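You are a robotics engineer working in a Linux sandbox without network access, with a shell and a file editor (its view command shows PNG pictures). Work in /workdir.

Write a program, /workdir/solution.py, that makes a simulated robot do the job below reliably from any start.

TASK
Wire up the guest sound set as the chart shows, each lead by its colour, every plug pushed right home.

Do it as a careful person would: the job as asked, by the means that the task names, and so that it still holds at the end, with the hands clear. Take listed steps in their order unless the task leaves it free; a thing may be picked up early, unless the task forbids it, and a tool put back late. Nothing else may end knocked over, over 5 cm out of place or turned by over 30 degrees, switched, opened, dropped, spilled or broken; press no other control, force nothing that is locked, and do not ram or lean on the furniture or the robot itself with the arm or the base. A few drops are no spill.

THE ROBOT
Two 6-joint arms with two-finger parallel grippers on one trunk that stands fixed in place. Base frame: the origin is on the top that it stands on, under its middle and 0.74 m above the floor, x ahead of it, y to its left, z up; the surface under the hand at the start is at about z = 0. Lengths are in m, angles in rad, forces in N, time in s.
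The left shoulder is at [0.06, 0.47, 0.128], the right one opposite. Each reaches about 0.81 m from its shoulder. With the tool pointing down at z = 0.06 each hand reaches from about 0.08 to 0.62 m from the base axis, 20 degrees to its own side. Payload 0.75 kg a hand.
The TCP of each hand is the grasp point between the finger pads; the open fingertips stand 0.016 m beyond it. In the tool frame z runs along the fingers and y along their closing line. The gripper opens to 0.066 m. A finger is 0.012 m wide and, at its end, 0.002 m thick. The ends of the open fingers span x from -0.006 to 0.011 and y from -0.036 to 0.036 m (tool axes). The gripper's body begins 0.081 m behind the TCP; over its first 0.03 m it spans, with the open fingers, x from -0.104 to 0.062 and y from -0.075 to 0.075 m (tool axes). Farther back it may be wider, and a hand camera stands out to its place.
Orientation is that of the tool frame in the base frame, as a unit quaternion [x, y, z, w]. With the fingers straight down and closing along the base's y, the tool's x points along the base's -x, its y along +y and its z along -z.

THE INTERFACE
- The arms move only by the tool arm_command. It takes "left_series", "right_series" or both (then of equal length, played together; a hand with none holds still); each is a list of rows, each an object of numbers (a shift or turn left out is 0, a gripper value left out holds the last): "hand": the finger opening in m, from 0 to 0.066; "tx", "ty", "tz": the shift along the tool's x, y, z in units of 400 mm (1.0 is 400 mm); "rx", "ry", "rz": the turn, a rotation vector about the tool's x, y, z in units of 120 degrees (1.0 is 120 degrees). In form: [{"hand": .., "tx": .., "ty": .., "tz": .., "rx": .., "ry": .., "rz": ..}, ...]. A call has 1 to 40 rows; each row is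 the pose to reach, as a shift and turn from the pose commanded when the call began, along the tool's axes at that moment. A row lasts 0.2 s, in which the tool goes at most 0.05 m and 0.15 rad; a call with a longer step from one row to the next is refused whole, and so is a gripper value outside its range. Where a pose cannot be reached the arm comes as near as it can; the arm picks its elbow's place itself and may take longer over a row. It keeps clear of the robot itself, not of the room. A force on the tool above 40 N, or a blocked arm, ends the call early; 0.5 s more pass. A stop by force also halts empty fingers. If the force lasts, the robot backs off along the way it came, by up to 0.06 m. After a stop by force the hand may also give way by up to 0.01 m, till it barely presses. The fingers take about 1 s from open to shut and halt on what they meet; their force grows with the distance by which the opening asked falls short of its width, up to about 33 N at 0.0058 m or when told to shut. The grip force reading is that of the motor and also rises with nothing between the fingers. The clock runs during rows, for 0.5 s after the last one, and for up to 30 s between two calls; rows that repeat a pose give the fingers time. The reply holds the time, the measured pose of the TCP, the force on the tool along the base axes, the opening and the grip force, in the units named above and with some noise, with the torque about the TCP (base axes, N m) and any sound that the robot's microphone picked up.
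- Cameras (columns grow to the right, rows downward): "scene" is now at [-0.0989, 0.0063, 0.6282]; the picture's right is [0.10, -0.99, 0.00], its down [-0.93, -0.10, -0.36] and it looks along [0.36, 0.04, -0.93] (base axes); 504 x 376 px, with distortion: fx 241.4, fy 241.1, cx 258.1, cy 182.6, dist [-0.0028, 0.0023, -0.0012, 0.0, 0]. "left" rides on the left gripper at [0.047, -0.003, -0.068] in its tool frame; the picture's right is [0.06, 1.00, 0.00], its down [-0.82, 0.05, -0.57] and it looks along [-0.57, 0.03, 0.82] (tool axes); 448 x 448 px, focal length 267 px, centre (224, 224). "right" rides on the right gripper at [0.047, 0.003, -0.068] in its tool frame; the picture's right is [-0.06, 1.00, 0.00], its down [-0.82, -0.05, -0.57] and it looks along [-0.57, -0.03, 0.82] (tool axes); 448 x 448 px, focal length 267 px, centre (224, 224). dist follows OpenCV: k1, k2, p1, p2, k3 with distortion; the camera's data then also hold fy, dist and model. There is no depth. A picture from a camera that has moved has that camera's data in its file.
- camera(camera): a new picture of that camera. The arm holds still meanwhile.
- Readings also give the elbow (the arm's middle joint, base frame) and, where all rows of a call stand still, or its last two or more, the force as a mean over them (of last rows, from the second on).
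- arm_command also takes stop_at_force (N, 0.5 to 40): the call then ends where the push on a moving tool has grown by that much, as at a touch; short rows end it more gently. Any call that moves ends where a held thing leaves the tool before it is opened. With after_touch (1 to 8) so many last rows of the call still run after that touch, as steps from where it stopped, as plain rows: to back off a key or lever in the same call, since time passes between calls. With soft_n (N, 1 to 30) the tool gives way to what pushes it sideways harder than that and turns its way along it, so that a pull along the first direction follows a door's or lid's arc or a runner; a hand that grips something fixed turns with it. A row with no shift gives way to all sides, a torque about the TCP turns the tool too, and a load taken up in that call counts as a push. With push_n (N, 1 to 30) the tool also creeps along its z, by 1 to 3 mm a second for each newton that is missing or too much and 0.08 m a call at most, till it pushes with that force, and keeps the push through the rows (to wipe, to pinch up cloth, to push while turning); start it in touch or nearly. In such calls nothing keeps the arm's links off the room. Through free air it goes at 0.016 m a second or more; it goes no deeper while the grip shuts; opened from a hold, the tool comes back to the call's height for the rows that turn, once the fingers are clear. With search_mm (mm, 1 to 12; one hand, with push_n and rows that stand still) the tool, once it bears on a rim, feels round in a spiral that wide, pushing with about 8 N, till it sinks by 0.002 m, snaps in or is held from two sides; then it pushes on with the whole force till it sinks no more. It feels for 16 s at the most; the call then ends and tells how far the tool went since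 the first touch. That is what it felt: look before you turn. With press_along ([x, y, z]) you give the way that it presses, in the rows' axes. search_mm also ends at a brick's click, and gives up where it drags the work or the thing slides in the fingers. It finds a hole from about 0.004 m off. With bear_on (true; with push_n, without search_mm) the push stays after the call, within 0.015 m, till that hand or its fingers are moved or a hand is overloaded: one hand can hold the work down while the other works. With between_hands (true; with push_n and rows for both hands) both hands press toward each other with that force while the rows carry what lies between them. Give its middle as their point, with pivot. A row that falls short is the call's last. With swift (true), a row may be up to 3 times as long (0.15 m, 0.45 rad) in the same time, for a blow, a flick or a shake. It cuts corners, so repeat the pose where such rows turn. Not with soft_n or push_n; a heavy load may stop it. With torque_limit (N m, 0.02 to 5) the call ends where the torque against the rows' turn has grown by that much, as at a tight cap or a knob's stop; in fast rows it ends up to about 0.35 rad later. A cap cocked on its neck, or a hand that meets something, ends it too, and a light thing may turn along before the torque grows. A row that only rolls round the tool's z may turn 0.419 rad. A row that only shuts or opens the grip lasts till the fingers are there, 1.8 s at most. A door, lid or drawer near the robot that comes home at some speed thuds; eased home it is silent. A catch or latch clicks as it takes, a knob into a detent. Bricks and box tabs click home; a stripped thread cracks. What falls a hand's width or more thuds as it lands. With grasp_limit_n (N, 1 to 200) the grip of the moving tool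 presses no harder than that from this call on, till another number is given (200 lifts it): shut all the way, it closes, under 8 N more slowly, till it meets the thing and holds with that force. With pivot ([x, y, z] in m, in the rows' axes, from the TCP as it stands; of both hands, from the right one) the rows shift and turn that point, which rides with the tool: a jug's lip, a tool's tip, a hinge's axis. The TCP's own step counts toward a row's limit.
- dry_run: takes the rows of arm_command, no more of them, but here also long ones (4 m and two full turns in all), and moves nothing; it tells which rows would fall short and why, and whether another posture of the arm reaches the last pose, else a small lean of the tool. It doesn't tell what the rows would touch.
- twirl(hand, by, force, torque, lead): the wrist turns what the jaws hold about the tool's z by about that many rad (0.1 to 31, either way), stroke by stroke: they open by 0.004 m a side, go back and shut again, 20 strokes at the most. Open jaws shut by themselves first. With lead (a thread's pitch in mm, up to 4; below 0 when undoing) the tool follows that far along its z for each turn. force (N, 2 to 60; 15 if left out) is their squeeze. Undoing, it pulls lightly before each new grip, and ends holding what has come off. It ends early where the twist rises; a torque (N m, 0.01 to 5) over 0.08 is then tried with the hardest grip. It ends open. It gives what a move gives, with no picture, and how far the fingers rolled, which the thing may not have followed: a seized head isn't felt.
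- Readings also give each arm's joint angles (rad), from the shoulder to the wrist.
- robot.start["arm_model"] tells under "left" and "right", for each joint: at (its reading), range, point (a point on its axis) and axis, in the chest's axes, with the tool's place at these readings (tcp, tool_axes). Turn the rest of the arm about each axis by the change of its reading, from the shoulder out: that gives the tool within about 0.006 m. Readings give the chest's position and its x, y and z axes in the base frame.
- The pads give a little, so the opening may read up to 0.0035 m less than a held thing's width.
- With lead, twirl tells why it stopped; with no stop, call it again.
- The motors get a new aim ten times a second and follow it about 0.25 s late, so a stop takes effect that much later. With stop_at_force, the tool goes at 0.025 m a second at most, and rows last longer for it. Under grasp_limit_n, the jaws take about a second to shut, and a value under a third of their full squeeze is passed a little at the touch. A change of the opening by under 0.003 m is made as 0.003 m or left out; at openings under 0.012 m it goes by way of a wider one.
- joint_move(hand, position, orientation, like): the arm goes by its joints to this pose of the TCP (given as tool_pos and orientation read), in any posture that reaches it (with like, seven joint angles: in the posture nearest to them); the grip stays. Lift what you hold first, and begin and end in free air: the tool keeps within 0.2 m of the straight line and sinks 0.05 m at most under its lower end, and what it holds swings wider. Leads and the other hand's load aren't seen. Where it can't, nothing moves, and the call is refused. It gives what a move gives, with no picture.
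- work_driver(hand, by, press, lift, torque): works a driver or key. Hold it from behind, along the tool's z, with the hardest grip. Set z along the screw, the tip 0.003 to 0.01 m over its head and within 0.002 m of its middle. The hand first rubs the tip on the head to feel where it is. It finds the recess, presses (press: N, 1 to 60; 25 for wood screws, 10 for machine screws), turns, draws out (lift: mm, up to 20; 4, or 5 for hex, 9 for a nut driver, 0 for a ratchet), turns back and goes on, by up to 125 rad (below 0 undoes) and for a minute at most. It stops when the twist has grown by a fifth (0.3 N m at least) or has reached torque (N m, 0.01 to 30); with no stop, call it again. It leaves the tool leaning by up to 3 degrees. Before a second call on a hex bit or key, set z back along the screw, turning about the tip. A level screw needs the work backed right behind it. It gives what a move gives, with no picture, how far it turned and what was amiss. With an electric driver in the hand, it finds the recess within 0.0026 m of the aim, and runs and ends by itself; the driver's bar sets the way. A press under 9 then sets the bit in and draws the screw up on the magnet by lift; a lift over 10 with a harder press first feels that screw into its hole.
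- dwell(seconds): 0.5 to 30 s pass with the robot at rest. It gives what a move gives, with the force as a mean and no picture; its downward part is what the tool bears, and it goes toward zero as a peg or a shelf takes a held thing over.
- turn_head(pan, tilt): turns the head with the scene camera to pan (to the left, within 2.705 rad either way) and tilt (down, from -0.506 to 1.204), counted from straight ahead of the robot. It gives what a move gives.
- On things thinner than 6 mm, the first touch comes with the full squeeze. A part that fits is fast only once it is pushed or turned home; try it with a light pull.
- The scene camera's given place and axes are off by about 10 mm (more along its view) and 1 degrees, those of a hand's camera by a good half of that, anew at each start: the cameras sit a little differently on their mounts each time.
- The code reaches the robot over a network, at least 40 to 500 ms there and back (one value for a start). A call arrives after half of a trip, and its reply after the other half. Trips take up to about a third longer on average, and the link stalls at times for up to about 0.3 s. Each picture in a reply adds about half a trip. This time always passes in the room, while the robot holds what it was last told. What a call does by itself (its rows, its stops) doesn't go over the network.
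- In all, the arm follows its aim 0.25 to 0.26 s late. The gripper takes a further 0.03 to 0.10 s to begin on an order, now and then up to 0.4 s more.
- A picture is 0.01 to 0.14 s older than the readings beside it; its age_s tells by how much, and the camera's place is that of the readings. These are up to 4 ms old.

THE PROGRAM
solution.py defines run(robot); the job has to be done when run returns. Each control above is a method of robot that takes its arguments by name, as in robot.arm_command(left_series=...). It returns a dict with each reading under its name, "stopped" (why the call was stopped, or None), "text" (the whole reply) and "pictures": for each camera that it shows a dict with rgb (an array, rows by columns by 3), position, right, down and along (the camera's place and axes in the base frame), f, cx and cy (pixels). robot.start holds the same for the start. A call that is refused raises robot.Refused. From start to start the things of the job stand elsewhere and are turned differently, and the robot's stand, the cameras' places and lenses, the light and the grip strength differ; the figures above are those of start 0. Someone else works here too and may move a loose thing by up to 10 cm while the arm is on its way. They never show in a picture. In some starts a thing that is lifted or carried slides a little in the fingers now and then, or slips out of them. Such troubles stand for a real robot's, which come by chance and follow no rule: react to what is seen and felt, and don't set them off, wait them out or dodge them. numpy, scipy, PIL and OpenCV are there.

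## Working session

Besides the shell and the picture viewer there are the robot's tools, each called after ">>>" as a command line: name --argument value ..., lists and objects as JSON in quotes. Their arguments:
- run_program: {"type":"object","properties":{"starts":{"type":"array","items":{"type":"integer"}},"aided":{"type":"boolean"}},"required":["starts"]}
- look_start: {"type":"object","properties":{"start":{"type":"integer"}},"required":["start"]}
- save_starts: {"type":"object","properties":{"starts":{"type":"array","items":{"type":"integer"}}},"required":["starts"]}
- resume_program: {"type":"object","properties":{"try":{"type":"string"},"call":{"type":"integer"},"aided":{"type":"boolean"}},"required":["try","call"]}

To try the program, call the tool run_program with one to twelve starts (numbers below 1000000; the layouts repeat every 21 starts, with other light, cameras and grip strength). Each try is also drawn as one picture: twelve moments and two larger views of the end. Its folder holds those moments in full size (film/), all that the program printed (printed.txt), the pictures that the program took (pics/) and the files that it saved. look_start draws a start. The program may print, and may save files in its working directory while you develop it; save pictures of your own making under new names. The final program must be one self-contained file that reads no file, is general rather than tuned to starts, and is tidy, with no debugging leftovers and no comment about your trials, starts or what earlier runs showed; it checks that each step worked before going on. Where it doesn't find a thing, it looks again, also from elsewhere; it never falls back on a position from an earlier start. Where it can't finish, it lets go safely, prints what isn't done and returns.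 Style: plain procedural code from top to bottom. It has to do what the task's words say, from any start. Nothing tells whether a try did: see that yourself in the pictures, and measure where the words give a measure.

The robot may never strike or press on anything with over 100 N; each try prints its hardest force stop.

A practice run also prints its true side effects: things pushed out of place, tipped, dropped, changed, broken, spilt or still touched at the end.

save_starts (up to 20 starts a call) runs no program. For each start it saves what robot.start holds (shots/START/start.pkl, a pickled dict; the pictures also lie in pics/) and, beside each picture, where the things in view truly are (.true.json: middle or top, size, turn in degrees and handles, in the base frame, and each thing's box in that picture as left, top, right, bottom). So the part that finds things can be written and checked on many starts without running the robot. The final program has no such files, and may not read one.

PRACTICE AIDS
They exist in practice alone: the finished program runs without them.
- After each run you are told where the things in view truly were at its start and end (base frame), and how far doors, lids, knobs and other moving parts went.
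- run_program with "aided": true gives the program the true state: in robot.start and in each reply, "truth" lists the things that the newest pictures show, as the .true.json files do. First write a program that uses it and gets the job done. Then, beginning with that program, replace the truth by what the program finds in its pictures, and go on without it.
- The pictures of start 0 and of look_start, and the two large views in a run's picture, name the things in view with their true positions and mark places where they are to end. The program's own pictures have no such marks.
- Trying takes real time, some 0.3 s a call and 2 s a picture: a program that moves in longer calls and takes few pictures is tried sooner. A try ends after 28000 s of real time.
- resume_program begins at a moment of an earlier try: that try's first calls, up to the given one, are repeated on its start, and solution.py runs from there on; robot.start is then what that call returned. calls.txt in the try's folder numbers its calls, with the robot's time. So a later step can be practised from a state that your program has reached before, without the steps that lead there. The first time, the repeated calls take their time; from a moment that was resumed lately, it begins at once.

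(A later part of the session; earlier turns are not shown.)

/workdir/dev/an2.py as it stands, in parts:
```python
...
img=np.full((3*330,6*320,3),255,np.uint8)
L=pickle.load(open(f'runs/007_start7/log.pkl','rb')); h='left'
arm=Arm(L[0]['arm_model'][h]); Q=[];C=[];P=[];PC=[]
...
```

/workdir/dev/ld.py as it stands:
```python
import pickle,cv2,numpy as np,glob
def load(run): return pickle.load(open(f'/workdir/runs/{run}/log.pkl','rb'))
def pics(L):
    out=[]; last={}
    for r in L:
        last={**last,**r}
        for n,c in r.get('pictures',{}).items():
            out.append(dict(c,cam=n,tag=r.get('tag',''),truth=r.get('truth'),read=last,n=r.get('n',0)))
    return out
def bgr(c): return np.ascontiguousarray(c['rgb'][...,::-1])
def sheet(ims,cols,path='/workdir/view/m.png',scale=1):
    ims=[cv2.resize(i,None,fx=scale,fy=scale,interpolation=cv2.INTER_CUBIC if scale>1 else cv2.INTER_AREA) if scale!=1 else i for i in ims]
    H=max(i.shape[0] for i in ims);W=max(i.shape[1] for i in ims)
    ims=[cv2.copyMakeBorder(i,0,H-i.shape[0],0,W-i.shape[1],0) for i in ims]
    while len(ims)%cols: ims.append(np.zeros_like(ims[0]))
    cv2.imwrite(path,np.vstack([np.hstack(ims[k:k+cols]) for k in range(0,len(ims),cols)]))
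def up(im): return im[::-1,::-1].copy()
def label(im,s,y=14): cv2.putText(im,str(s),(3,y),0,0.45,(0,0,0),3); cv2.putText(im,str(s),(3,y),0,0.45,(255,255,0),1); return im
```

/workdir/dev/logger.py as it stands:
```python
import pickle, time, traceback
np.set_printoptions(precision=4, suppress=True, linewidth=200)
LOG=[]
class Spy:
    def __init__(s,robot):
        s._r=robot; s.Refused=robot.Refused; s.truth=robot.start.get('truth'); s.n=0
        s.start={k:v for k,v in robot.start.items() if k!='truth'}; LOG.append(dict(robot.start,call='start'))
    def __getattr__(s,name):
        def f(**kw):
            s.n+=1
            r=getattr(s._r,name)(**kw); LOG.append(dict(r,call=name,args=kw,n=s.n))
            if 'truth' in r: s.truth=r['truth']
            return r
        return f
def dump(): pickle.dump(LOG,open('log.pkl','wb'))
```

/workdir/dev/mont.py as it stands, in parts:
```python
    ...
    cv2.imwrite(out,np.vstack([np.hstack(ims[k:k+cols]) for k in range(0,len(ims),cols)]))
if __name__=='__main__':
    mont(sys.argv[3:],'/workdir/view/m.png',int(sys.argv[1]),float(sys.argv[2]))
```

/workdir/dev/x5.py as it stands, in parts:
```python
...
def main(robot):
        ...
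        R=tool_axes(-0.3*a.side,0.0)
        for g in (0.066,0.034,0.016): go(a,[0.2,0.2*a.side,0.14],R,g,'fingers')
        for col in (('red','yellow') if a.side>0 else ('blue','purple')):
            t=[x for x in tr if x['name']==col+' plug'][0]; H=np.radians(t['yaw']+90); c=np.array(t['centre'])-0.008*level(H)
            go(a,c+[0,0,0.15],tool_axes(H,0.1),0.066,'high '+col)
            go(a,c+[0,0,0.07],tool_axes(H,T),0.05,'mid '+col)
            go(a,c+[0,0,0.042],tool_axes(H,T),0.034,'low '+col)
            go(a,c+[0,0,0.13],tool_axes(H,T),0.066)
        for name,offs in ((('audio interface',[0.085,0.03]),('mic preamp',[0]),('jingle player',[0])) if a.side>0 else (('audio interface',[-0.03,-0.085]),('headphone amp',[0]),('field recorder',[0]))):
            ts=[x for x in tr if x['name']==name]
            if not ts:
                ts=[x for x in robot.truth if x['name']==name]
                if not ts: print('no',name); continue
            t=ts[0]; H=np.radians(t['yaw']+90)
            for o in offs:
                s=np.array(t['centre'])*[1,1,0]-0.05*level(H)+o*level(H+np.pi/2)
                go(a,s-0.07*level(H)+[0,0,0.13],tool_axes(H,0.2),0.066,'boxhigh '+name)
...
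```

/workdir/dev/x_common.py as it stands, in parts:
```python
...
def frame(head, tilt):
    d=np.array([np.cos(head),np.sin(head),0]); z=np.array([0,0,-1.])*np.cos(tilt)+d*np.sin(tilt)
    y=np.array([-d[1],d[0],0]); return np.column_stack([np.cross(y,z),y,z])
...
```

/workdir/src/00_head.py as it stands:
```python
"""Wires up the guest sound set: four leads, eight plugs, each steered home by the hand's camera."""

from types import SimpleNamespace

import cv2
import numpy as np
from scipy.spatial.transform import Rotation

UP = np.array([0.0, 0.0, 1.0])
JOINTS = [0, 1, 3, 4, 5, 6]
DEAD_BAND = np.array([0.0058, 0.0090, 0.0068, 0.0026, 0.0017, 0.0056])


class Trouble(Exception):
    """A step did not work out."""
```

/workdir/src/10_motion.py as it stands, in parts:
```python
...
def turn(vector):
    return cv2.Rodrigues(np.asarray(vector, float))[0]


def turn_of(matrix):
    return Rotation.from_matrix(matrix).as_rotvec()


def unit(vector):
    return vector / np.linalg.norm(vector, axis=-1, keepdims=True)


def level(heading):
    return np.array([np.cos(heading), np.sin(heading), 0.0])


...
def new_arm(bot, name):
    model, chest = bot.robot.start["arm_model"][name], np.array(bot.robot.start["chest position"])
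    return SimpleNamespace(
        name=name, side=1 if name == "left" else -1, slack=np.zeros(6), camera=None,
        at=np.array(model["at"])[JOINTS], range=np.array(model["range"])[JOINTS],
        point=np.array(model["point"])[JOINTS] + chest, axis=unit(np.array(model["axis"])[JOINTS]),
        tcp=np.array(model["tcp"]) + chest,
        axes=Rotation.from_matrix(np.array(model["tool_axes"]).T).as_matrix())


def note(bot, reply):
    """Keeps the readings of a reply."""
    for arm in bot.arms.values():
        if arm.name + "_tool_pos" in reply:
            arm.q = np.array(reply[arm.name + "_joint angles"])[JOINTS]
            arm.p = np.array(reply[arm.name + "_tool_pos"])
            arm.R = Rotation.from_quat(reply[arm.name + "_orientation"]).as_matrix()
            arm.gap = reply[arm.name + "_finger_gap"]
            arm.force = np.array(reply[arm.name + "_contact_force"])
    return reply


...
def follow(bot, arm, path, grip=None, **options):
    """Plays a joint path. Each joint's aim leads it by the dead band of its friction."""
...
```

View /workdir/view/m.png

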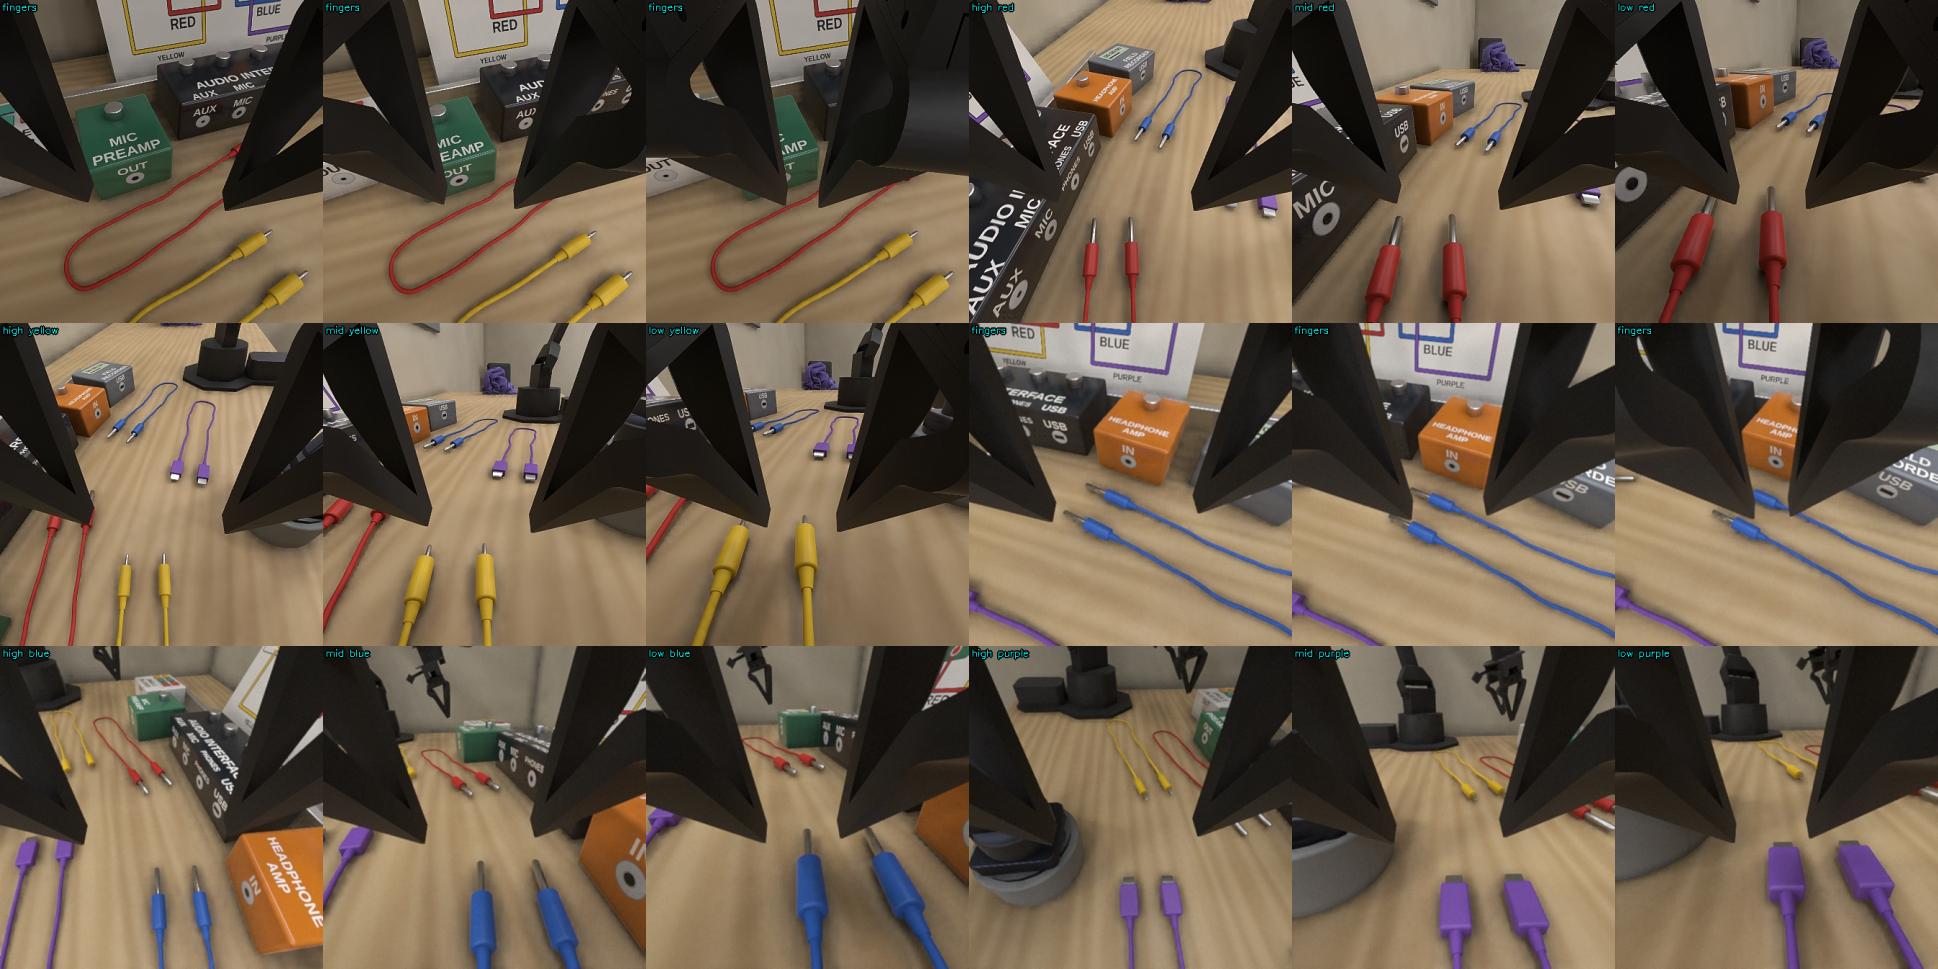

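```bash
cd /workdir
cat > src/20_edges.py <<'EOF'
# ---------------------------------------------------------------- pictures

def make_view(picture):
    """A picture with its camera's place: R holds the picture's right, down and viewing direction."""
    rgb = picture["rgb"].astype(np.float32)
    axes = np.column_stack([picture["right"], picture["down"], picture["along"]])
    return SimpleNamespace(rgb=rgb, smooth=cv2.GaussianBlur(rgb, (0, 0), 0.7), f=picture["f"],
                           centre=np.array([picture["cx"], picture["cy"]]) - 0.5,
                           p=np.array(picture["position"], float), R=Rotation.from_matrix(axes).as_matrix())


def pixels(view, points):
    """Where points, given in the camera's own frame, show in the picture."""
    return points[..., :2] / np.maximum(points[..., 2:], 1e-3) * view.f + view.centre


def sample(image, uv):
    uv = uv.astype(np.float32)
    return cv2.remap(image, uv[..., 0], uv[..., 1], cv2.INTER_LINEAR, borderMode=cv2.BORDER_REPLICATE)


def in_picture(view, uv, border=2):
    rows, columns = view.rgb.shape[:2]
    return np.all((uv > border) & (uv < np.array([columns, rows]) - 1 - border), axis=-1)


def find_edges(image, uv, normals, reach, signed):
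    """Offset (px) and strength of the best edge on each normal; signed edges fall along it."""
    steps = np.arange(-reach - 1.5, reach + 1.51, 0.5)
    along = normals[:, ::-1] * [1, -1]
    line = uv[:, None] + steps[:, None] * normals[:, None]
    profile = sum(sample(image, line + k * along[:, None]) for k in (-1.0, 0.0, 1.0)) / 3
    fall = (profile[:, :-2] - profile[:, 2:]).reshape(len(uv), len(steps) - 2, -1)
    slope = np.maximum(fall.sum(2), 0) if signed else np.linalg.norm(fall, axis=2)
    peak = (slope[:, 1:-1] >= slope[:, :-2]) & (slope[:, 1:-1] > slope[:, 2:])
    score = peak * slope[:, 1:-1] * np.exp(-0.5 * (steps[2:-2] / (0.8 * reach + 0.5)) ** 2)
    k, n = score.argmax(1), np.arange(len(uv))
    a, b, c = slope[n, k], slope[n, k + 1], slope[n, k + 2]
    return steps[k + 2] + 0.25 * (a - c) / np.minimum(a - 2 * b + c, -1e-6), np.where(score[n, k] > 0, b, 0.0)


def fit_outline(view, outline, groups, start, prior, reaches, hidden=None):
    """Moves a model's parameters till its outline lies on the picture's edges.

    outline(x) gives, for each group, points and outward normals in the camera's frame and which of them
    count; a group is (image, signed, least edge strength, pixel noise). prior(x) gives further residuals.
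    Returns the parameters, their covariance and each group's (points on an edge, points in view).
    """
    x = np.array(start, float)
    for reach in reaches:
        marks, support = [], []
        for (points, normals, valid), (image, signed, least, noise) in zip(outline(x), groups):
            uv = pixels(view, points)
            normal = unit(pixels(view, points + 1e-4 * normals) - uv + 1e-12)
            valid = valid & in_picture(view, uv) & (points[:, 2] > 0.02)
            if hidden is not None:
                valid &= sample(hidden, uv[None])[0] < 0.01
            offset, strength = find_edges(image, uv, normal, reach, signed)
            weight = valid * np.clip(strength / least - 0.5, 0, 1)
            marks.append((uv + offset[:, None] * normal, normal, weight, np.full(len(uv), noise)))
            support.append((int(np.sum((weight > 0.3) & (np.abs(offset) < 0.5 + noise))), int(valid.sum())))
        goal, normal, weight, noise = (np.concatenate(part) for part in zip(*marks))

        def residuals(y):
            uv = pixels(view, np.concatenate([part[0] for part in outline(y)]))
            return np.r_[((uv - goal) * normal).sum(1) / noise, prior(y)]

        miss = residuals(x)
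        jacobian = np.column_stack([(residuals(x + 1e-6 * e) - miss) / 1e-6 for e in np.eye(len(x))])
        step = np.zeros(len(x))
        for _ in range(5):
            rest = (miss + jacobian @ step)[:len(goal)] * noise
            w = np.r_[weight / (1 + (rest / (0.3 * reach + 0.2)) ** 2) ** 2, np.ones(len(miss) - len(goal))]
            information = jacobian.T @ (jacobian * w[:, None])
            step = -np.linalg.solve(information, jacobian.T @ (w * miss))
        x += step
    return x, np.linalg.inv(information), support


def straight_edge(a, b, outward, count):
    """Points from a to b (camera frame) with the normals that show them as an outline."""
    points = a + (b - a) * ((np.arange(count) + 0.5) / count)[:, None]
    normal = unit(np.cross(a, b))
    return points, np.tile(normal * np.sign(normal @ outward), (count, 1)), np.ones(count, bool)


def joined(parts):
    return tuple(np.concatenate(part) for part in zip(*parts))


def circle(centre, u, v, radius, count):
    """A circle in the plane of u and v; its normals lie square to it as the camera sees it."""
    angle = np.arange(count)[:, None] * 2 * np.pi / count
    radial = np.cos(angle) * u + np.sin(angle) * v
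    points = centre + radius * radial
    normals = unit(np.cross(points, np.cos(angle) * v - np.sin(angle) * u))
    return points, normals * np.sign((normals * radial).sum(1))[:, None], np.ones(count, bool)


def rounded_box(R, t, low, high, radius, spacing):
    """The silhouette of a box with rounded edges whose frame is R, t in the camera's frame."""
    low, high, eye, parts = np.add(low, radius), np.subtract(high, radius), -R.T @ t, []
    for axis in range(3):
        i, j = (axis + 1) % 3, (axis + 2) % 3
        count = max(2, int((high[axis] - low[axis]) / spacing))
        for si in (-1, 1):
            for sj in (-1, 1):
                points, normal = np.empty((count, 3)), np.zeros(3)
                points[:, axis] = low[axis] + (high[axis] - low[axis]) * (np.arange(count) + 0.5) / count
                points[:, i], points[:, j] = (high if si > 0 else low)[i], (high if sj > 0 else low)[j]
                a, b = si * (eye[i] - points[0, i]), sj * (eye[j] - points[0, j])
                angle = np.arctan2(b, a) + np.sign(a - b) * np.arccos(min(1.0, radius / np.hypot(a, b)))
                normal[i], normal[j] = si * np.cos(angle), sj * np.sin(angle)
                seen = np.cos(angle) > 0.02 and np.sin(angle) > 0.02
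                parts.append(((points + radius * normal) @ R.T + t, np.tile(R @ normal, (count, 1)), np.full(count, seen)))
    return joined(parts)


EOF
cat > dev/fing.py <<'EOF'
import sys; sys.path.insert(0,'dev')
from ld import *
exec(''.join(open(f).read() for f in ('src/00_head.py','src/10_motion.py','src/20_edges.py')))
from scipy.optimize import least_squares
np.set_printoptions(precision=4,suppress=True,linewidth=200)
def cam_in_tool(c):
    h=c['cam']; R=Rotation.from_quat(c['read'][h+'_orientation']).as_matrix(); p=np.array(c['read'][h+'_tool_pos']); v=make_view(c)
    return R.T@(v.p-p), R.T@v.R
for run in ('004_start0','008_start4','008_start12','008_start9'):
    P=pics(load(run))
    for h in('left','right'):
        a=[cam_in_tool(c) for c in P if c['cam']==h]
        print(run,h,np.mean([x[0] for x in a],0)*1000,np.std([x[0] for x in a],0)*1000,np.mean([x[1] for x in a],0).T.ravel(),[c['f'] for c in P if c['cam']==h][0])
ims=[up(bgr(c)) for c in pics(load('008_start12')) if c['tag']=='fingers' and c['cam']=='left']
ims=[np.clip(255*(i/255.)**0.6,0,255).astype('u1') for i in ims]
sheet(ims,3,scale=1.45)
EOF
python3 dev/fing.py
```

```text
004_start0 left [ 47.2676  -2.5315 -68.1682] [0.3528 0.2662 0.1985] [ 0.0598  0.9982 -0.0005 -0.8163  0.0486 -0.5755 -0.5745  0.0348  0.8178] 267.2
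004_start0 right [ 47.1781   2.3796 -68.2923] [0.3083 0.2151 0.2134] [-0.0597  0.9982 -0.001  -0.8163 -0.0494 -0.5756 -0.5746 -0.0335  0.8178] 267.2
008_start4 left [ 47.4694  -3.3398 -68.5504] [0.4995 0.3397 0.1798] [ 0.0607  0.9982 -0.0003 -0.8161  0.0495 -0.5758 -0.5748  0.0352  0.8176] 267.2
008_start4 right [ 46.8885   3.1759 -68.2406] [0.4233 0.4241 0.1859] [-0.0586  0.9983 -0.0002 -0.8165 -0.0481 -0.5754 -0.5744 -0.0335  0.8179] 267.2
008_start12 left [ 46.77    -2.1785 -68.504 ] [0.416  0.2828 0.1677] [ 0.0575  0.9983  0.0013 -0.8173  0.0479 -0.5742 -0.5733  0.032   0.8187] 267.2
008_start12 right [ 47.2487   2.2687 -68.3184] [0.4506 0.2471 0.1894] [-0.0614  0.9981  0.0009 -0.8173 -0.0498 -0.574  -0.5729 -0.036   0.8188] 267.2
008_start9 left [ 47.7464  -2.6757 -68.7676] [0.2157 0.6574 0.1683] [ 0.0577  0.9983  0.0007 -0.8168  0.0477 -0.575  -0.574   0.0326  0.8182] 267.2
008_start9 right [ 46.5645   2.9899 -68.161 ] [0.2025 0.4355 0.1863] [-0.062   0.9981  0.0003 -0.8164 -0.0505 -0.5753 -0.5742 -0.0359  0.818 ] 267.2
```

View /workdir/view/m.png

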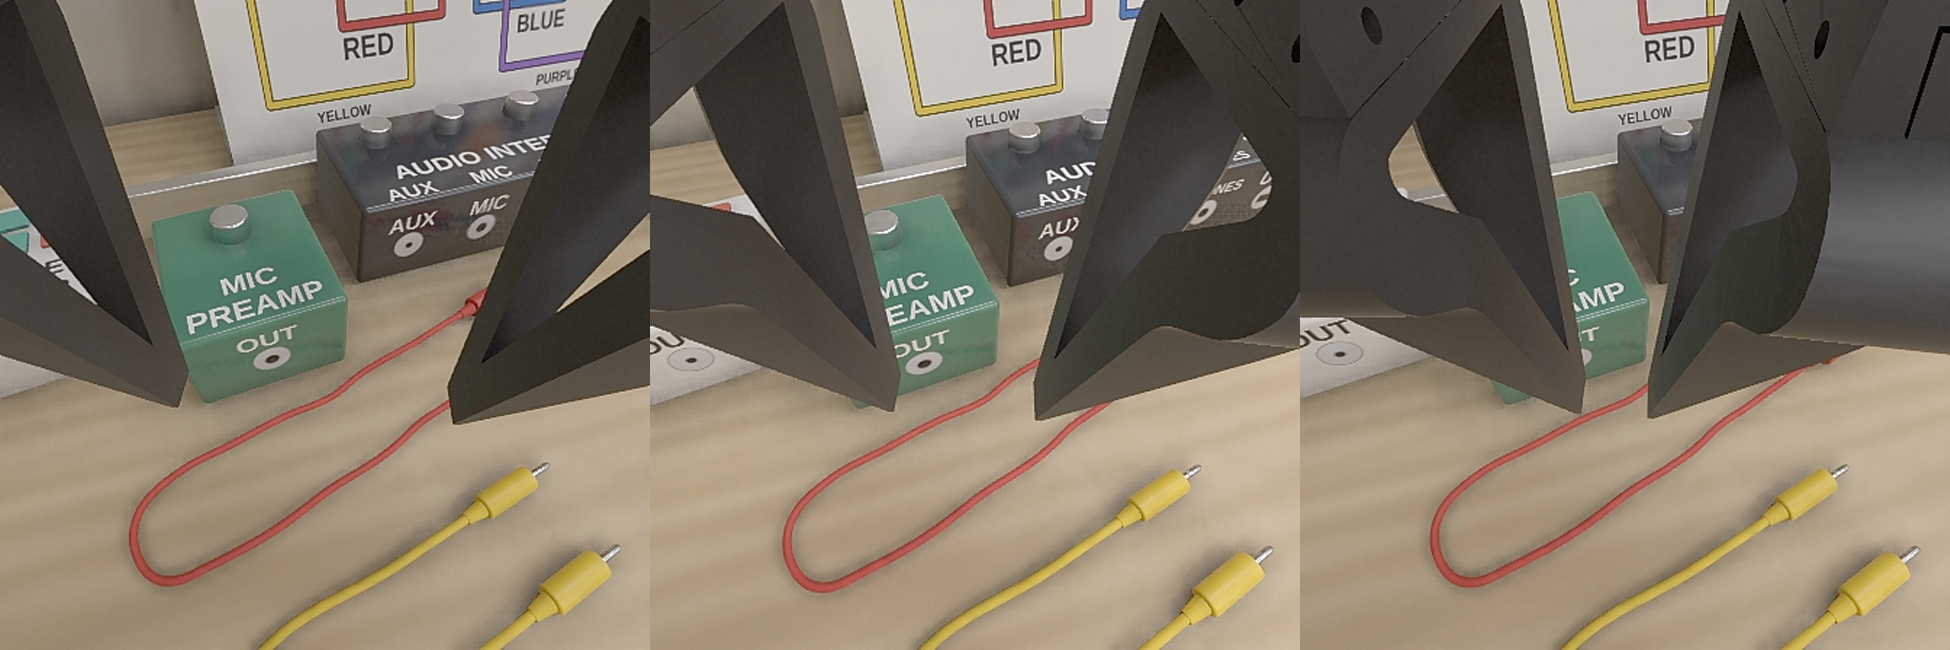

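```bash
cd /workdir; cat > dev/fing2.py <<'EOF'
import sys; sys.path.insert(0,'dev')
from ld import *
exec(''.join(open(f).read() for f in ('src/00_head.py','src/10_motion.py','src/20_edges.py')))
from scipy.optimize import least_squares
np.set_printoptions(precision=2,suppress=True,linewidth=200)
def nominal(h):
    s=1 if h=='left' else -1
    return np.array([0.0472,-0.0027*s,-0.0684]), Rotation.from_matrix(np.array([[0.0598*s,0.9982,0],[-0.8166,0.049*s,-0.5751],[-0.5741,0.0344*s,0.8181]]).T).as_matrix()
def verts(g,gap,s):
    xa,xb,y0,xc,yc,xd,yd=g
    return np.array([[xc,s*(gap/2+yc),-0.03],[xb,s*(gap/2+y0),0.016],[xa,s*(gap/2+y0),0.016],[xd,s*(gap/2+yd),-0.02]])
def edges(g,x,h,gap,n=14):
    p,R=nominal(h); p=p+x[3:]; R=R@turn(x[:3]); parts=[]
    for s in(1,-1):
        V=(verts(g,gap,s)-p)@R; mid=V[[0,3]].mean(0)
        for a,b,k in((V[0],V[1]+0.03*(V[0]-V[1]),n),(V[1]+.12*(V[2]-V[1]),V[2]+.12*(V[1]-V[2]),6),(V[2]+0.03*(V[3]-V[2]),V[3],n)):
            parts.append(straight_edge(a,b,-mid,k))
    return joined(parts)
obs={0.066:[[(60,30),(188,373),(178,408),(0,370)],[(610,5),(448,388),(453,424),(650,384)]],0.034:[[(160,20),(248,377),(243,411),(0,355)],[(490,0),(384,385),(386,420),(650,345)]],0.016:[[(222,10),(285,379),(282,413),(30,352)],[(428,0),(349,382),(349,418),(540,347)]]}
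v=SimpleNamespace(f=267.2,centre=np.array([223.5,223.5]))
def res0(z):
    p,R=nominal('left'); p=p+z[10:13]; R=R@turn(z[7:10]); out=[]
    for gap,o in obs.items():
        for s,pts in zip((1,-1),o):
            uv=pixels(v,(verts(z[:7],gap,s)-p)@R); pts=447-((np.array(pts)+.5)/1.45-.5)
            out+=list((uv[1:3]-pts[1:3]).ravel())
            for a,b in((1,0),(2,3)):
                d=unit(uv[b]-uv[a]); e=pts[b]-uv[a]; out.append(d[0]*e[1]-d[1]*e[0])
    return np.r_[out,z[7:10]/0.01,z[10:13]/0.004]
s=least_squares(res0,np.r_[0.007,-0.005,0,-0.02,0,0.02,0.02,np.zeros(6)]); print(s.x*1000,np.abs(s.fun).max()); g=s.x[:7]
sets=[]
for run in ('008_start4','008_start12','008_start9','004_start0','007_start7'):
    P=pics(load(run))
    for h in('left','right'):
        cs=[c for c in P if c['cam']==h and (c['tag'][:3] in('fin','mid','low') or run[:3]!='008')][:7]
        sets.append((run,h,[(make_view(c),c['read'][h+'_finger_gap']) for c in cs]))
X=np.zeros((len(sets),6))
for reach in(25,18,12,8,5,3,2,2):
    M=[]
    for k,(run,h,vs) in enumerate(sets):
        for view,gap in vs:
            pts,nr,_=edges(g,X[k],h,gap); uv=pixels(view,pts); n=unit(pixels(view,pts+1e-4*nr)-uv)
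            off,st=find_edges(-np.sqrt(view.smooth.mean(2)),uv,n,reach,True)
            M.append((k,h,gap,uv+off[:,None]*n,n,in_picture(view,uv)*(st>0.5)))
    def res(z):
        X=z[7:].reshape(-1,6)
        return np.r_[np.concatenate([((pixels(v,edges(z[:7],X[k],h,gap)[0])-goal)*n).sum(1)*w for k,h,gap,goal,n,w in M])/ (0.2*reach),(X/[.01,.01,.01,.004,.004,.004]).ravel()]
    s=least_squares(res,np.r_[g,X.ravel()],loss='cauchy',x_scale=0.003,max_nfev=6); g=s.x[:7]; X=s.x[7:].reshape(-1,6)
    print(reach,g*1000,np.median(np.abs(s.fun[s.fun!=0]))*0.2*reach)
for (run,h,_),x in zip(sets,X): print(run,h,np.degrees(x[:3]),x[3:]*1000)
pickle.dump({(run,h):x for (run,h,_),x in zip(sets,X)},open('dev/mounts.pkl','wb'))
EOF
time python3 dev/fing2.py
```

```text
[ 11.61   2.57   0.03 -14.31   4.81  22.62   7.36  -1.03  -7.16  17.13   0.    -1.28  -3.85] 12.878746475911313
25 [ 12.18   2.15   0.06 -13.72   4.5   21.7    7.81] 1.2213519437823381
18 [ 12.15   1.99   0.29 -13.39   4.17  20.56  11.28] 0.6944281431072268
12 [ 12.09   1.93   0.31 -13.28   4.11  20.63  12.04] 0.5651489383989909
8 [ 12.15   1.86   0.23 -13.37   4.13  20.48  12.7 ] 0.4327877681130753
5 [ 12.51   2.03   0.18 -13.96   4.38  18.41  17.84] 0.17621797637136954
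3 [ 12.5    1.99   0.17 -13.93   4.45  19.06  18.16] 0.23560800849953498
2 [ 12.39   1.99   0.16 -13.93   4.45  19.    18.12] 0.17560257787355266
2 [ 12.54   2.21   0.04 -14.58   4.59  19.56  17.11] 0.12357403318216005
008_start4 left [ 0.6  -0.28 -0.48] [7.09 2.57 0.94]
008_start4 right [-0.25  0.02  1.01] [-3.75  2.03  5.06]
008_start12 left [-0.46 -0.11 -0.21] [ 1.1  -1.84 -4.12]
008_start12 right [-0.03 -0.32  0.07] [ 2.88 -1.73  4.21]
008_start9 left [ 0.39  0.06 -0.16] [ 3.92 -6.49 -5.58]
008_start9 right [-0.59  0.36  0.1 ] [ 5.   -0.53  4.63]
004_start0 left [0.04 0.4  0.33] [-8.08 -4.89  1.05]
004_start0 right [-0.08 -0.51 -0.16] [1.59 2.72 0.56]
007_start7 left [0.13 0.14 0.41] [-8.26  1.11  5.32]
007_start7 right [0.4  0.01 0.18] [-0.69  0.56 -0.23]
real	0m46.474s
user	0m48.808s
sys	0m0.524s
```

```bash
cd /workdir; cat > dev/base.py <<'EOF'
import sys,glob; sys.path.insert(0,'/workdir/dev')
from ld import *
exec(''.join(open(f).read() for f in sorted(glob.glob('/workdir/src/[0-9]*.py'))))
from scipy.optimize import least_squares
np.set_printoptions(precision=2,suppress=True,linewidth=200)
def draw(im,view,part,col=(0,255,255),sc=1):
    pts,_,valid=part
    for u in pixels(view,pts[valid]):
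        if np.all(np.abs(u)<2000): cv2.circle(im,(int(round((u[0]+.5)*sc*16-8)),int(round((u[1]+.5)*sc*16-8))),12,col,-1,cv2.LINE_AA,4)
    return im
def fakebot(L):
    bot=SimpleNamespace(robot=SimpleNamespace(start=L[0]),arms={}); bot.arms={n:new_arm(bot,n) for n in('left','right')}; note(bot,L[0]); return bot
EOF
cat > src/30_fingers.py <<'EOF'
# ---------------------------------------------------------------- the hand's camera and fingers

def finger_corners(mount, gap, side):
    """A finger's outline, from its far edge round the tip to its near ridge, in the camera's frame."""
    return ((FINGER + [0, gap / 2, 0]) * [1, side, 1] - mount[0]) @ mount[1]


def finger_outline(mount, gap):
    parts = []
    for side in (1, -1):
        far, toe, heel, near = finger_corners(mount, gap, side)
        outward = -(far + near)
        parts += [straight_edge(far, 0.97 * toe + 0.03 * far, outward, 14),
                  straight_edge(0.88 * toe + 0.12 * heel, 0.12 * toe + 0.88 * heel, outward, 6),
                  straight_edge(0.97 * heel + 0.03 * near, near, outward, 14)]
    return joined(parts)


def finger_mask(view, mount, gap, margin=3):
    mask = np.zeros(view.rgb.shape[:2], np.uint8)
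    for side in (1, -1):
        far, toe, heel, near = pixels(view, finger_corners(mount, gap, side))
        far, near = toe + 900 * unit(far - toe), heel + 900 * unit(near - heel)
        cv2.fillPoly(mask, [np.round([far, toe, heel, near, far + near - toe]).astype(np.int32)], 1)
    return cv2.dilate(mask, np.ones((2 * margin + 1,) * 2, np.uint8)).astype(np.float32)


def fit_mount(view, given, gap):
    """The camera's true place and axes in the tool frame, from the outline of the dark fingers; or None."""
    dark = -np.sqrt(view.smooth.mean(2))
    points, normals, _ = finger_outline(given, gap)
    normal = unit(pixels(view, points + 1e-4 * normals) - pixels(view, points))
    grid = np.stack(np.meshgrid(*[np.arange(-0.016, 0.0161, 0.0016)] * 3), -1).reshape(-1, 3)
    uv = pixels(view, points - (grid @ given[1])[:, None])
    contrast = np.clip(sample(dark, uv - 4 * normal) - sample(dark, uv + 4 * normal), -1, 3) * in_picture(view, uv)
    mount_of = lambda x: (given[0] + x[3:], given[1] @ turn(x[:3]))
    x, _, support = fit_outline(view, lambda x: [finger_outline(mount_of(x), gap)], [(dark, True, 0.4, 0.6)],
                                np.r_[0, 0, 0, grid[contrast.sum(1).argmax()]],
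                                lambda x: x / np.repeat([0.007, 0.005], 3), (7, 5, 3, 2, 2))
    return mount_of(x) if support[0][0] > 0.6 * support[0][1] > 20 else None


EOF
cat >> src/00_head.py <<'EOF'
EOF
python3 - <<'EOF'
s=open('/workdir/src/00_head.py').read()
s=s.replace("\n\nclass Trouble","FINGER = np.array([[-0.0161, 0.0046, -0.03], [0.0007, 0.0, 0.016], [0.011, 0.0, 0.016], [0.0181, 0.0171, -0.02]])\n\n\nclass Trouble")
open('/workdir/src/00_head.py','w').write(s)
EOF
cat > dev/fing3.py <<'EOF'
exec(open('/workdir/dev/base.py').read())
def given(c):
    h=c['cam']; R=Rotation.from_quat(c['read'][h+'_orientation']).as_matrix(); p=np.array(c['read'][h+'_tool_pos']); v=make_view(c)
    return R.T@(v.p-p), R.T@v.R
M={}
for run in ('008_start4','008_start12','008_start9','004_start0','007_start7','007_start0'):
    P=pics(load(run))
    for h in('left','right'):
        cs=[c for c in P if c['cam']==h][:9]; out=[]
        g0=given(cs[0])
        for c in cs:
            m=fit_mount(make_view(c),g0,c['read'][h+'_finger_gap'])
            if m is None: print('fail',run,h,c['tag']); continue
            out.append(np.r_[((np.array([0.006,0,0.016])-m[0])@m[1])*1000,m[0]*1000,np.degrees(turn_of(g0[1].T@m[1]))])
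        out=np.array(out); md=np.median(out,0); print(run,h,md,out.std(0))
        M[run,h]=(md[3:6]/1000,g0[1]@turn(np.radians(md[6:])))
pickle.dump(M,open('dev/mounts.pkl','wb'))
EOF
time python3 dev/fing3.py
```

```text
008_start4 left [ -2.12  -8.77  94.91  52.94  -0.51 -66.98   0.42  -0.11  -0.39] [0.02 0.13 0.22 0.19 0.15 0.16 0.11 0.08 0.06]
fail 008_start4 right high blue
008_start4 right [ -2.88 -16.28  85.34  41.89   4.88 -63.05  -0.25  -0.16   0.97] [0.16 0.24 0.27 0.1  0.42 0.3  0.12 0.22 0.21]
008_start12 left [  2.33 -18.05  95.78  46.75  -4.65 -72.36  -0.54   0.04  -0.23] [0.03 0.09 0.17 0.17 0.11 0.2  0.14 0.07 0.04]
008_start12 right [  2.05 -11.31  89.83  48.59   1.07 -63.84  -0.14  -0.3   -0.01] [1.17 0.67 3.52 1.22 0.97 3.37 0.2  0.2  0.26]
008_start9 left [  6.5  -14.93  98.69  49.81  -9.25 -73.49   0.22   0.15  -0.26] [0.02 0.11 0.24 0.15 0.12 0.24 0.09 0.07 0.05]
008_start9 right [ -0.11 -10.09  90.68  50.58   2.51 -63.58  -0.53   0.1   -0.  ] [0.04 0.07 0.08 0.15 0.16 0.13 0.16 0.09 0.07]
fail 004_start0 left 
004_start0 left [  6.36 -19.73  82.18  36.54  -8.56 -62.53   0.01   0.24  -0.09] [0.58 0.69 1.68 0.65 0.67 1.72 0.14 0.14 0.22]
004_start0 right [ -2.02 -14.27  92.33  47.18   5.13 -67.68  -0.05  -0.41  -0.15] [0.05 0.1  0.11 0.19 0.25 0.07 0.14 0.13 0.07]
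007_start7 left [ -0.65 -19.38  82.62  37.31  -1.49 -62.86   0.37   0.11   0.34] [0.01 0.02 0.01 0.02 0.06 0.01 0.02 0.03 0.01]
007_start7 right [ -1.03 -15.97  91.65  45.21   3.55 -68.3    0.23  -0.11   0.05] [0.02 0.03 0.05 0.13 0.12 0.02 0.09 0.06 0.03]
007_start0 left [  6.37 -19.74  82.06  36.14  -8.56 -62.63   0.33   0.23  -0.09] [0.02 0.05 0.07 0.04 0.14 0.08 0.07 0.1  0.02]
007_start0 right [ -2.12 -14.31  92.39  47.26   5.5  -67.75  -0.1   -0.6   -0.13] [0.02 0.05 0.09 0.09 0.1  0.1  0.07 0.05 0.03]
real	0m6.112s
user	0m6.105s
sys	0m0.426s
```

```bash
cd /workdir; cat > dev/boxcal.py <<'EOF'
exec(open('/workdir/dev/base.py').read())
M=pickle.load(open('dev/mounts.pkl','rb'))
NAMES=['jingle player','mic preamp','audio interface','headphone amp','field recorder']
W=dict(zip(NAMES,[.11,.09,.24,.09,.11]))
# globals: h x5, sockz x5, ring r x5, corner r, spacing, holes(3.5,6.35), slot w,h
g=np.array([.06,.06,.064,.06,.06]+[.03]*5+[.0105]*5+[.003,.057,.002,.0035,.0068,.0028])
KIND=dict(zip(NAMES,[[0],[1],[0,1,1,2],[1],[2]]))
def outl(g,name,R,t):
    i=NAMES.index(name); w=W[name]
    sil=rounded_box(R,t,[0,-w/2,0],[.1,w/2,g[i]],g[15],0.006) if False else rb(R,t,w,g[i],g[15])
    rings=[];holes=[]
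    ks=KIND[name]
    for j,k in enumerate(ks):
        c=t+R@[0,((len(ks)-1)/2-j)*g[16],g[5+i]]
        rings.append(circle(c,R[:,1],R[:,2],g[10+i],28))
        if k<2: holes.append(circle(c,R[:,1],R[:,2],g[17+k],12))
        else:
            a,b=g[19]*R[:,1],g[20]*R[:,2]
            holes+=[straight_edge(c+s*b-.85*a,c+s*b+.85*a,s*b,6) for s in(1,-1)]+[straight_edge(c+s*a-.6*b,c+s*a+.6*b,s*a,2) for s in(1,-1)]
    return [sil,joined(rings),joined(holes)]
def rb(R,t,w,h,r):
    low,high,eye,parts=np.array([r,-w/2+r,r]),np.array([.1-r,w/2-r,h-r]),-R.T@t,[]
    for axis in range(3):
        i,j=(axis+1)%3,(axis+2)%3; count=[12,int(w/0.006),10][axis]
        for si in(-1,1):
            for sj in(-1,1):
                points,normal=np.empty((count,3)),np.zeros(3)
                points[:,axis]=low[axis]+(high[axis]-low[axis])*(np.arange(count)+.5)/count
                points[:,i],points[:,j]=(high if si>0 else low)[i],(high if sj>0 else low)[j]
                a,b=si*(eye[i]-points[0,i]),sj*(eye[j]-points[0,j])
                angle=np.arctan2(b,a)+np.sign(a-b)*np.arccos(min(1,r/np.hypot(a,b)))
                normal[i],normal[j]=si*np.cos(angle),sj*np.sin(angle)
                parts.append(((points+r*normal)@R.T+t,np.tile(R@normal,(count,1)),np.full(count,np.cos(angle)>.02 and np.sin(angle)>.02)))
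    return joined(parts)
def ring_search(view,R,c,hid,half=0.028):
    light=np.sqrt(view.smooth.mean(2)); best=(-9,None); step=0.0005; n=int((half+0.013)/step)
    a=np.arange(-n,n+1)*step; k=np.arange(-26,27)*step; KX,KY=np.meshgrid(k,k); rr=np.hypot(KX,KY)+1e-9
    w=np.exp(-.5*((rr-.0103)/.0004)**2); w/=w.sum()
    for s in np.exp(np.arange(-0.21,0.211,0.03)):
        P=c*s+a[None,:,None]*R[:,1]+a[:,None,None]*R[:,2]; uv=pixels(view,P)
        im=cv2.GaussianBlur(sample(light,uv),(0,0),0.8); ok=(sample(hid,uv)<0.01)*in_picture(view,uv)
        gx,gy=cv2.Sobel(im,-1,1,0)/8,cv2.Sobel(im,-1,0,1)/8; m=np.hypot(gx,gy)+0.06
        sc=-(cv2.filter2D(gx/m*ok,-1,w*KX/rr)+cv2.filter2D(gy/m*ok,-1,w*KY/rr))[26:-26,26:-26]
        i,j=np.unravel_index(sc.argmax(),sc.shape)
        if sc[i,j]>best[0]: best=(sc[i,j],P[i+26,j+26])
    return best
def groups(view):
    light=np.sqrt(view.smooth.mean(2)); return [(np.sqrt(view.smooth),False,0.5,1.0),(light,True,0.3,0.5),(-light,True,0.5,0.7)]
if __name__=='__main__':
  D=[];ims=[]
  for run in ('008_start4','008_start12','008_start9'):
    cnt={}
    for c in pics(load(run)):
        if not c['tag'].startswith('box'): continue
        name=c['tag'].split(' ',1)[1]; h=c['cam']; view=make_view(c); tt=[x for x in c['truth'] if x['name']==name]
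        if not tt: continue
        t=tt[0]; H=np.radians(t['yaw']+90); Rw=turn(UP*H); tw=np.array(t['centre'])*[1,1,0]-0.05*level(H)
        Rt=Rotation.from_quat(c['read'][h+'_orientation']).as_matrix(); pt=np.array(c['read'][h+'_tool_pos']); m=M[run,h]
        Rc,pc=Rt@m[1],pt+Rt@m[0]; R0=Rc.T@Rw; t0=Rc.T@(tw-pc); hid=finger_mask(view,m,c['read'][h+'_finger_gap'])
        n=len(KIND[name]); socks=[np.array([0,((n-1)/2-j)*g[16],0.03]) for j in range(n)]; s=min(socks,key=lambda s:abs((t0+R0@s)[0]))
        sc,cen=ring_search(view,R0,t0+R0@s,hid)
        pose=lambda x,R0=R0,cen=cen,s=s:(R0@turn(x[:3]),cen+x[3:]-R0@turn(x[:3])@s)
        x,cov,sup=fit_outline(view,lambda x:outl(g,name,*pose(x)),groups(view),np.zeros(6),lambda x:x/[.06,.06,.06,.002,.002,.006],(10,8,6,4,3,2,2),hid)
        D.append(dict(run=run,c=c,name=name,view=view,hid=hid,pose=pose,x=x,Rw=Rw,tw=tw,Rc=Rc,pc=pc,m=m,sc=sc))
  for it in range(3):
    MM=[]
    for d in D:
        ms=[]
        for (pts,nr,valid),(im,sg,least,noise) in zip(outl(g,d['name'],*d['pose'](d['x'])),groups(d['view'])):
            v=d['view']; uv=pixels(v,pts); n=unit(pixels(v,pts+1e-4*nr)-uv+1e-12); off,st=find_edges(im,uv,n,[4,3,2][it],sg)
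            ms.append((uv+off[:,None]*n,n,valid*in_picture(v,uv)*(sample(d['hid'],uv[None])[0]<.01)*np.clip(st/least-.5,0,1)/noise))
        MM.append(joined(ms))
    def r1(g,x,k):
        d=D[k]; goal,n,w=MM[k]; return ((pixels(d['view'],np.concatenate([p[0] for p in outl(g,d['name'],*d['pose'](x))]))-goal)*n).sum(1)*w
    for gn in range(3):
        A=np.eye(len(g))/0.003**2; b=np.zeros(len(g)); keep=[]
        for k,d in enumerate(D):
            r=r1(g,d['x'],k); Jg=np.column_stack([(r1(g+1e-6*e,d['x'],k)-r)/1e-6 for e in np.eye(len(g))]); Jx=np.column_stack([(r1(g,d['x']+1e-6*e,k)-r)/1e-6 for e in np.eye(6)])
            w=1/(1+(r/1.0)**2); Hx=np.linalg.inv(Jx.T@(Jx*w[:,None])+np.eye(6)); B=Jg.T@(Jx*w[:,None]); bx=Jx.T@(w*r)
            A+=Jg.T@(Jg*w[:,None])-B@Hx@B.T; b+=Jg.T@(w*r)-B@Hx@bx; keep.append((Hx,B,bx))
        dg=-np.linalg.solve(A,b); g=g+dg
        for d,(Hx,B,bx) in zip(D,keep): d['x']=d['x']-Hx@(bx+B.T@dg)
    print(g*1000)
  for k,d in enumerate(D):
    R,t=d['pose'](d['x']); Rc=d['Rw']@R.T; pc=d['tw']-Rc@t; Rt=Rc@d['m'][1].T; pt=pc-Rt@d['m'][0]; r=r1(g,d['x'],k); r=r[r!=0]
    print(d['run'][4:],d['c']['cam'][0],d['c']['tag'][:14],'sc %.2f'%d['sc'],'rot',np.degrees(turn_of(Rc@d['Rc'].T)),'tcp',(pt-d['c']['read'][d['c']['cam']+'_tool_pos'])*1000,'med %.2f n %d'%(np.median(np.abs(r)),len(r)))
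    im=cv2.resize(bgr(d['c']),None,fx=1,fy=1)
    for p,col in zip(outl(g,d['name'],R,t),[(0,255,255),(0,0,255),(0,255,0)]): draw(im,d['view'],p,col)
    ims.append(up(im))
  sheet(ims[16:32],4)
EOF
time python3 dev/boxcal.py
```

```text
[59.21 62.97 66.54 61.29 60.71 30.04 30.3  30.15 30.68 30.35  9.84 10.25 10.47 10.13 10.17  5.36 56.82  2.08  3.43  6.53  2.62]
[59.39 63.19 67.05 61.65 60.92 29.77 30.47 30.31 30.54 30.46  9.65 10.21 10.46 10.05 10.11  5.95 56.74  2.06  3.42  6.51  2.6 ]
[59.85 63.23 67.19 61.68 60.97 29.89 30.45 30.31 30.34 30.4   9.68 10.21 10.45 10.03 10.09  6.01 56.74  2.06  3.42  6.5   2.6 ]
start4 l boxhigh audio  sc 0.94 rot [-0.41 -0.81 -0.18] tcp [-12.47  -6.57  -3.03] med 0.72 n 157
start4 l boxlow audio i sc 0.94 rot [-3.62 -0.28 -2.14] tcp [-7.86  3.15 -5.06] med 0.34 n 116
start4 l boxhigh audio  sc 0.93 rot [-3.42  1.77 -0.12] tcp [-4.74 -0.39 -3.76] med 0.46 n 180
start4 l boxlow audio i sc 0.94 rot [0.41 0.7  8.19] tcp [ -1.41 -10.55  -6.47] med 0.52 n 119
start4 l boxhigh mic pr sc 0.91 rot [-3.23  1.52  1.17] tcp [-5.45 -3.85 -1.61] med 0.23 n 114
start4 l boxlow mic pre sc 0.91 rot [-2.85  1.58  1.38] tcp [-5.53 -0.71 -2.78] med 0.15 n 112
start4 l boxhigh jingle sc 0.30 rot [-1.38  3.15  4.34] tcp [ 7.45  0.68 10.93] med 0.19 n 30
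start4 l boxlow jingle  sc 0.61 rot [-3.69 -2.4   0.57] tcp [-8.81 -1.5  -3.28] med 0.26 n 90
start4 r boxhigh audio  sc 0.93 rot [ 0.18  4.31 -2.49] tcp [-0.05 -2.36  0.45] med 0.44 n 170
start4 r boxlow audio i sc 0.94 rot [ 0.47 -3.15 -2.86] tcp [-2.85 -8.36 -8.57] med 0.48 n 135
start4 r boxhigh audio  sc 0.92 rot [ 0.91  4.3  -2.26] tcp [-0.92 -4.52  0.62] med 0.41 n 138
start4 r boxlow audio i sc 0.94 rot [ 0.86 -3.74 -1.74] tcp [ -2.67 -11.81  -8.66] med 0.44 n 91
start4 r boxhigh headph sc 0.84 rot [ 0.34  3.71 -1.84] tcp [-2.09 -5.28 -1.88] med 0.31 n 98
start4 r boxlow headpho sc 0.85 rot [ 0.76 -0.02 -0.76] tcp [ -2.29 -13.45  -4.54] med 0.56 n 81
start4 r boxhigh field  sc 0.87 rot [ 2.33  0.62 -0.18] tcp [-10.72  -3.09  -1.73] med 0.43 n 112
start4 r boxlow field r sc 0.88 rot [ 0.93 -1.58 -1.25] tcp [ -3.58 -10.15  -5.35] med 0.44 n 91
start12 l boxhigh audio  sc 0.94 rot [ 1.85 -0.49 -3.79] tcp [ 3.64 -1.69  3.3 ] med 0.41 n 149
start12 l boxlow audio i sc 0.94 rot [ 2.15 -0.91 -4.8 ] tcp [ 2.98 -1.26  3.23] med 0.47 n 121
start12 l boxhigh audio  sc 0.94 rot [ 2.25 -0.62 -3.41] tcp [ 3.99 -3.98  2.99] med 0.52 n 180
start12 l boxlow audio i sc 0.95 rot [ 3.49  1.57 -2.07] tcp [11.28 -4.89  1.06] med 0.42 n 95
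start12 l boxhigh mic pr sc 0.91 rot [ 1.86 -0.88 -4.45] tcp [6.81 0.57 0.39] med 0.14 n 114
start12 l boxlow mic pre sc 0.92 rot [ 1.77 -1.36 -4.51] tcp [ 6.64 -0.51  1.96] med 0.27 n 111
start12 l boxhigh jingle sc 0.59 rot [ 5.52 -5.11 -1.43] tcp [-17.24 -10.01   7.82] med 0.43 n 91
start12 l boxlow jingle  sc 0.65 rot [ 4.92 -2.07 -1.46] tcp [ 4.07 -3.82 -0.28] med 0.29 n 91
start12 r boxhigh audio  sc 0.94 rot [ 1.01 -2.5   1.51] tcp [-0.31  1.84 -0.93] med 0.46 n 204
start12 r boxlow audio i sc 0.94 rot [ 0.52 -0.67  1.27] tcp [3.82 6.91 0.35] med 0.83 n 115
start12 r boxhigh audio  sc 0.93 rot [-0.6  -1.54  0.4 ] tcp [-1.64  8.22  4.01] med 0.49 n 188
start12 r boxlow audio i sc 0.94 rot [ 0.93 -1.46  2.71] tcp [-3.16  5.39  2.61] med 0.55 n 147
start12 r boxhigh headph sc 0.86 rot [ 0.52 -1.69  1.71] tcp [ 2.09  2.9  -0.64] med 0.28 n 111
start12 r boxlow headpho sc 0.87 rot [-0.2   0.37  2.53] tcp [0.72 5.13 2.46] med 0.35 n 108
start12 r boxhigh field  sc 0.88 rot [-0.14 -1.93  1.17] tcp [2.14 3.75 0.33] med 0.13 n 124
start12 r boxlow field r sc 0.89 rot [ 0.19 -1.44  2.3 ] tcp [0.96 5.47 1.36] med 0.23 n 110
start9 l boxhigh audio  sc 0.92 rot [ 5.6 -4.9 -3. ] tcp [11.18 -3.25  1.81] med 0.36 n 163
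start9 l boxlow audio i sc 0.94 rot [ 3.08 -1.42 -4.25] tcp [14.82 -7.79  7.04] med 0.41 n 103
start9 l boxhigh audio  sc 0.92 rot [-6.16 -1.64 -5.94] tcp [26.21 16.81 -7.85] med 0.65 n 132
start9 l boxlow audio i sc 0.94 rot [ 5.26 -1.9  -2.01] tcp [ 16.58 -10.73   4.82] med 0.56 n 111
start9 l boxhigh mic pr sc 0.90 rot [ 4.77 -3.46 -3.73] tcp [14.85  2.26  1.73] med 0.19 n 111
start9 l boxlow mic pre sc 0.90 rot [ 4.03 -3.95 -5.89] tcp [12.03 -6.41  4.49] med 0.26 n 107
start9 l boxhigh jingle sc 0.46 rot [ 7.65 -2.65 -2.7 ] tcp [ 14.17  12.07 -55.64] med 0.28 n 57
start9 l boxlow jingle  sc 0.62 rot [ 4.7  -2.63 -5.19] tcp [15.56 -3.34  6.59] med 0.35 n 106
start9 r boxhigh audio  sc 0.93 rot [ 2.48  0.89 -0.06] tcp [-0.8  -1.79 -2.98] med 0.46 n 216
start9 r boxlow audio i sc 0.94 rot [-1.61  0.33 -8.12] tcp [ 2.19  8.61 -4.29] med 0.61 n 121
start9 r boxhigh audio  sc 0.93 rot [ 0.82  1.48 -2.12] tcp [-3.65  5.07  2.63] med 0.46 n 187
start9 r boxlow audio i sc 0.94 rot [ 1.67  1.13 -1.08] tcp [-1.95 -1.14 -1.67] med 0.23 n 117
start9 r boxhigh headph sc 0.86 rot [ 1.89  1.32 -0.47] tcp [-0.33 -0.02 -1.39] med 0.22 n 111
start9 r boxlow headpho sc 0.87 rot [ 0.7  -1.71 -0.56] tcp [-3.49 -2.05 -3.15] med 0.36 n 91
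start9 r boxhigh field  sc 0.88 rot [ 1.89  0.54 -1.98] tcp [-1.14  3.67 -1.32] med 0.14 n 123
start9 r boxlow field r sc 0.89 rot [ 1.7   0.49 -2.59] tcp [-0.58  0.49 -1.69] med 0.19 n 109
real	0m14.230s
user	0m14.041s
sys	0m0.360s
```

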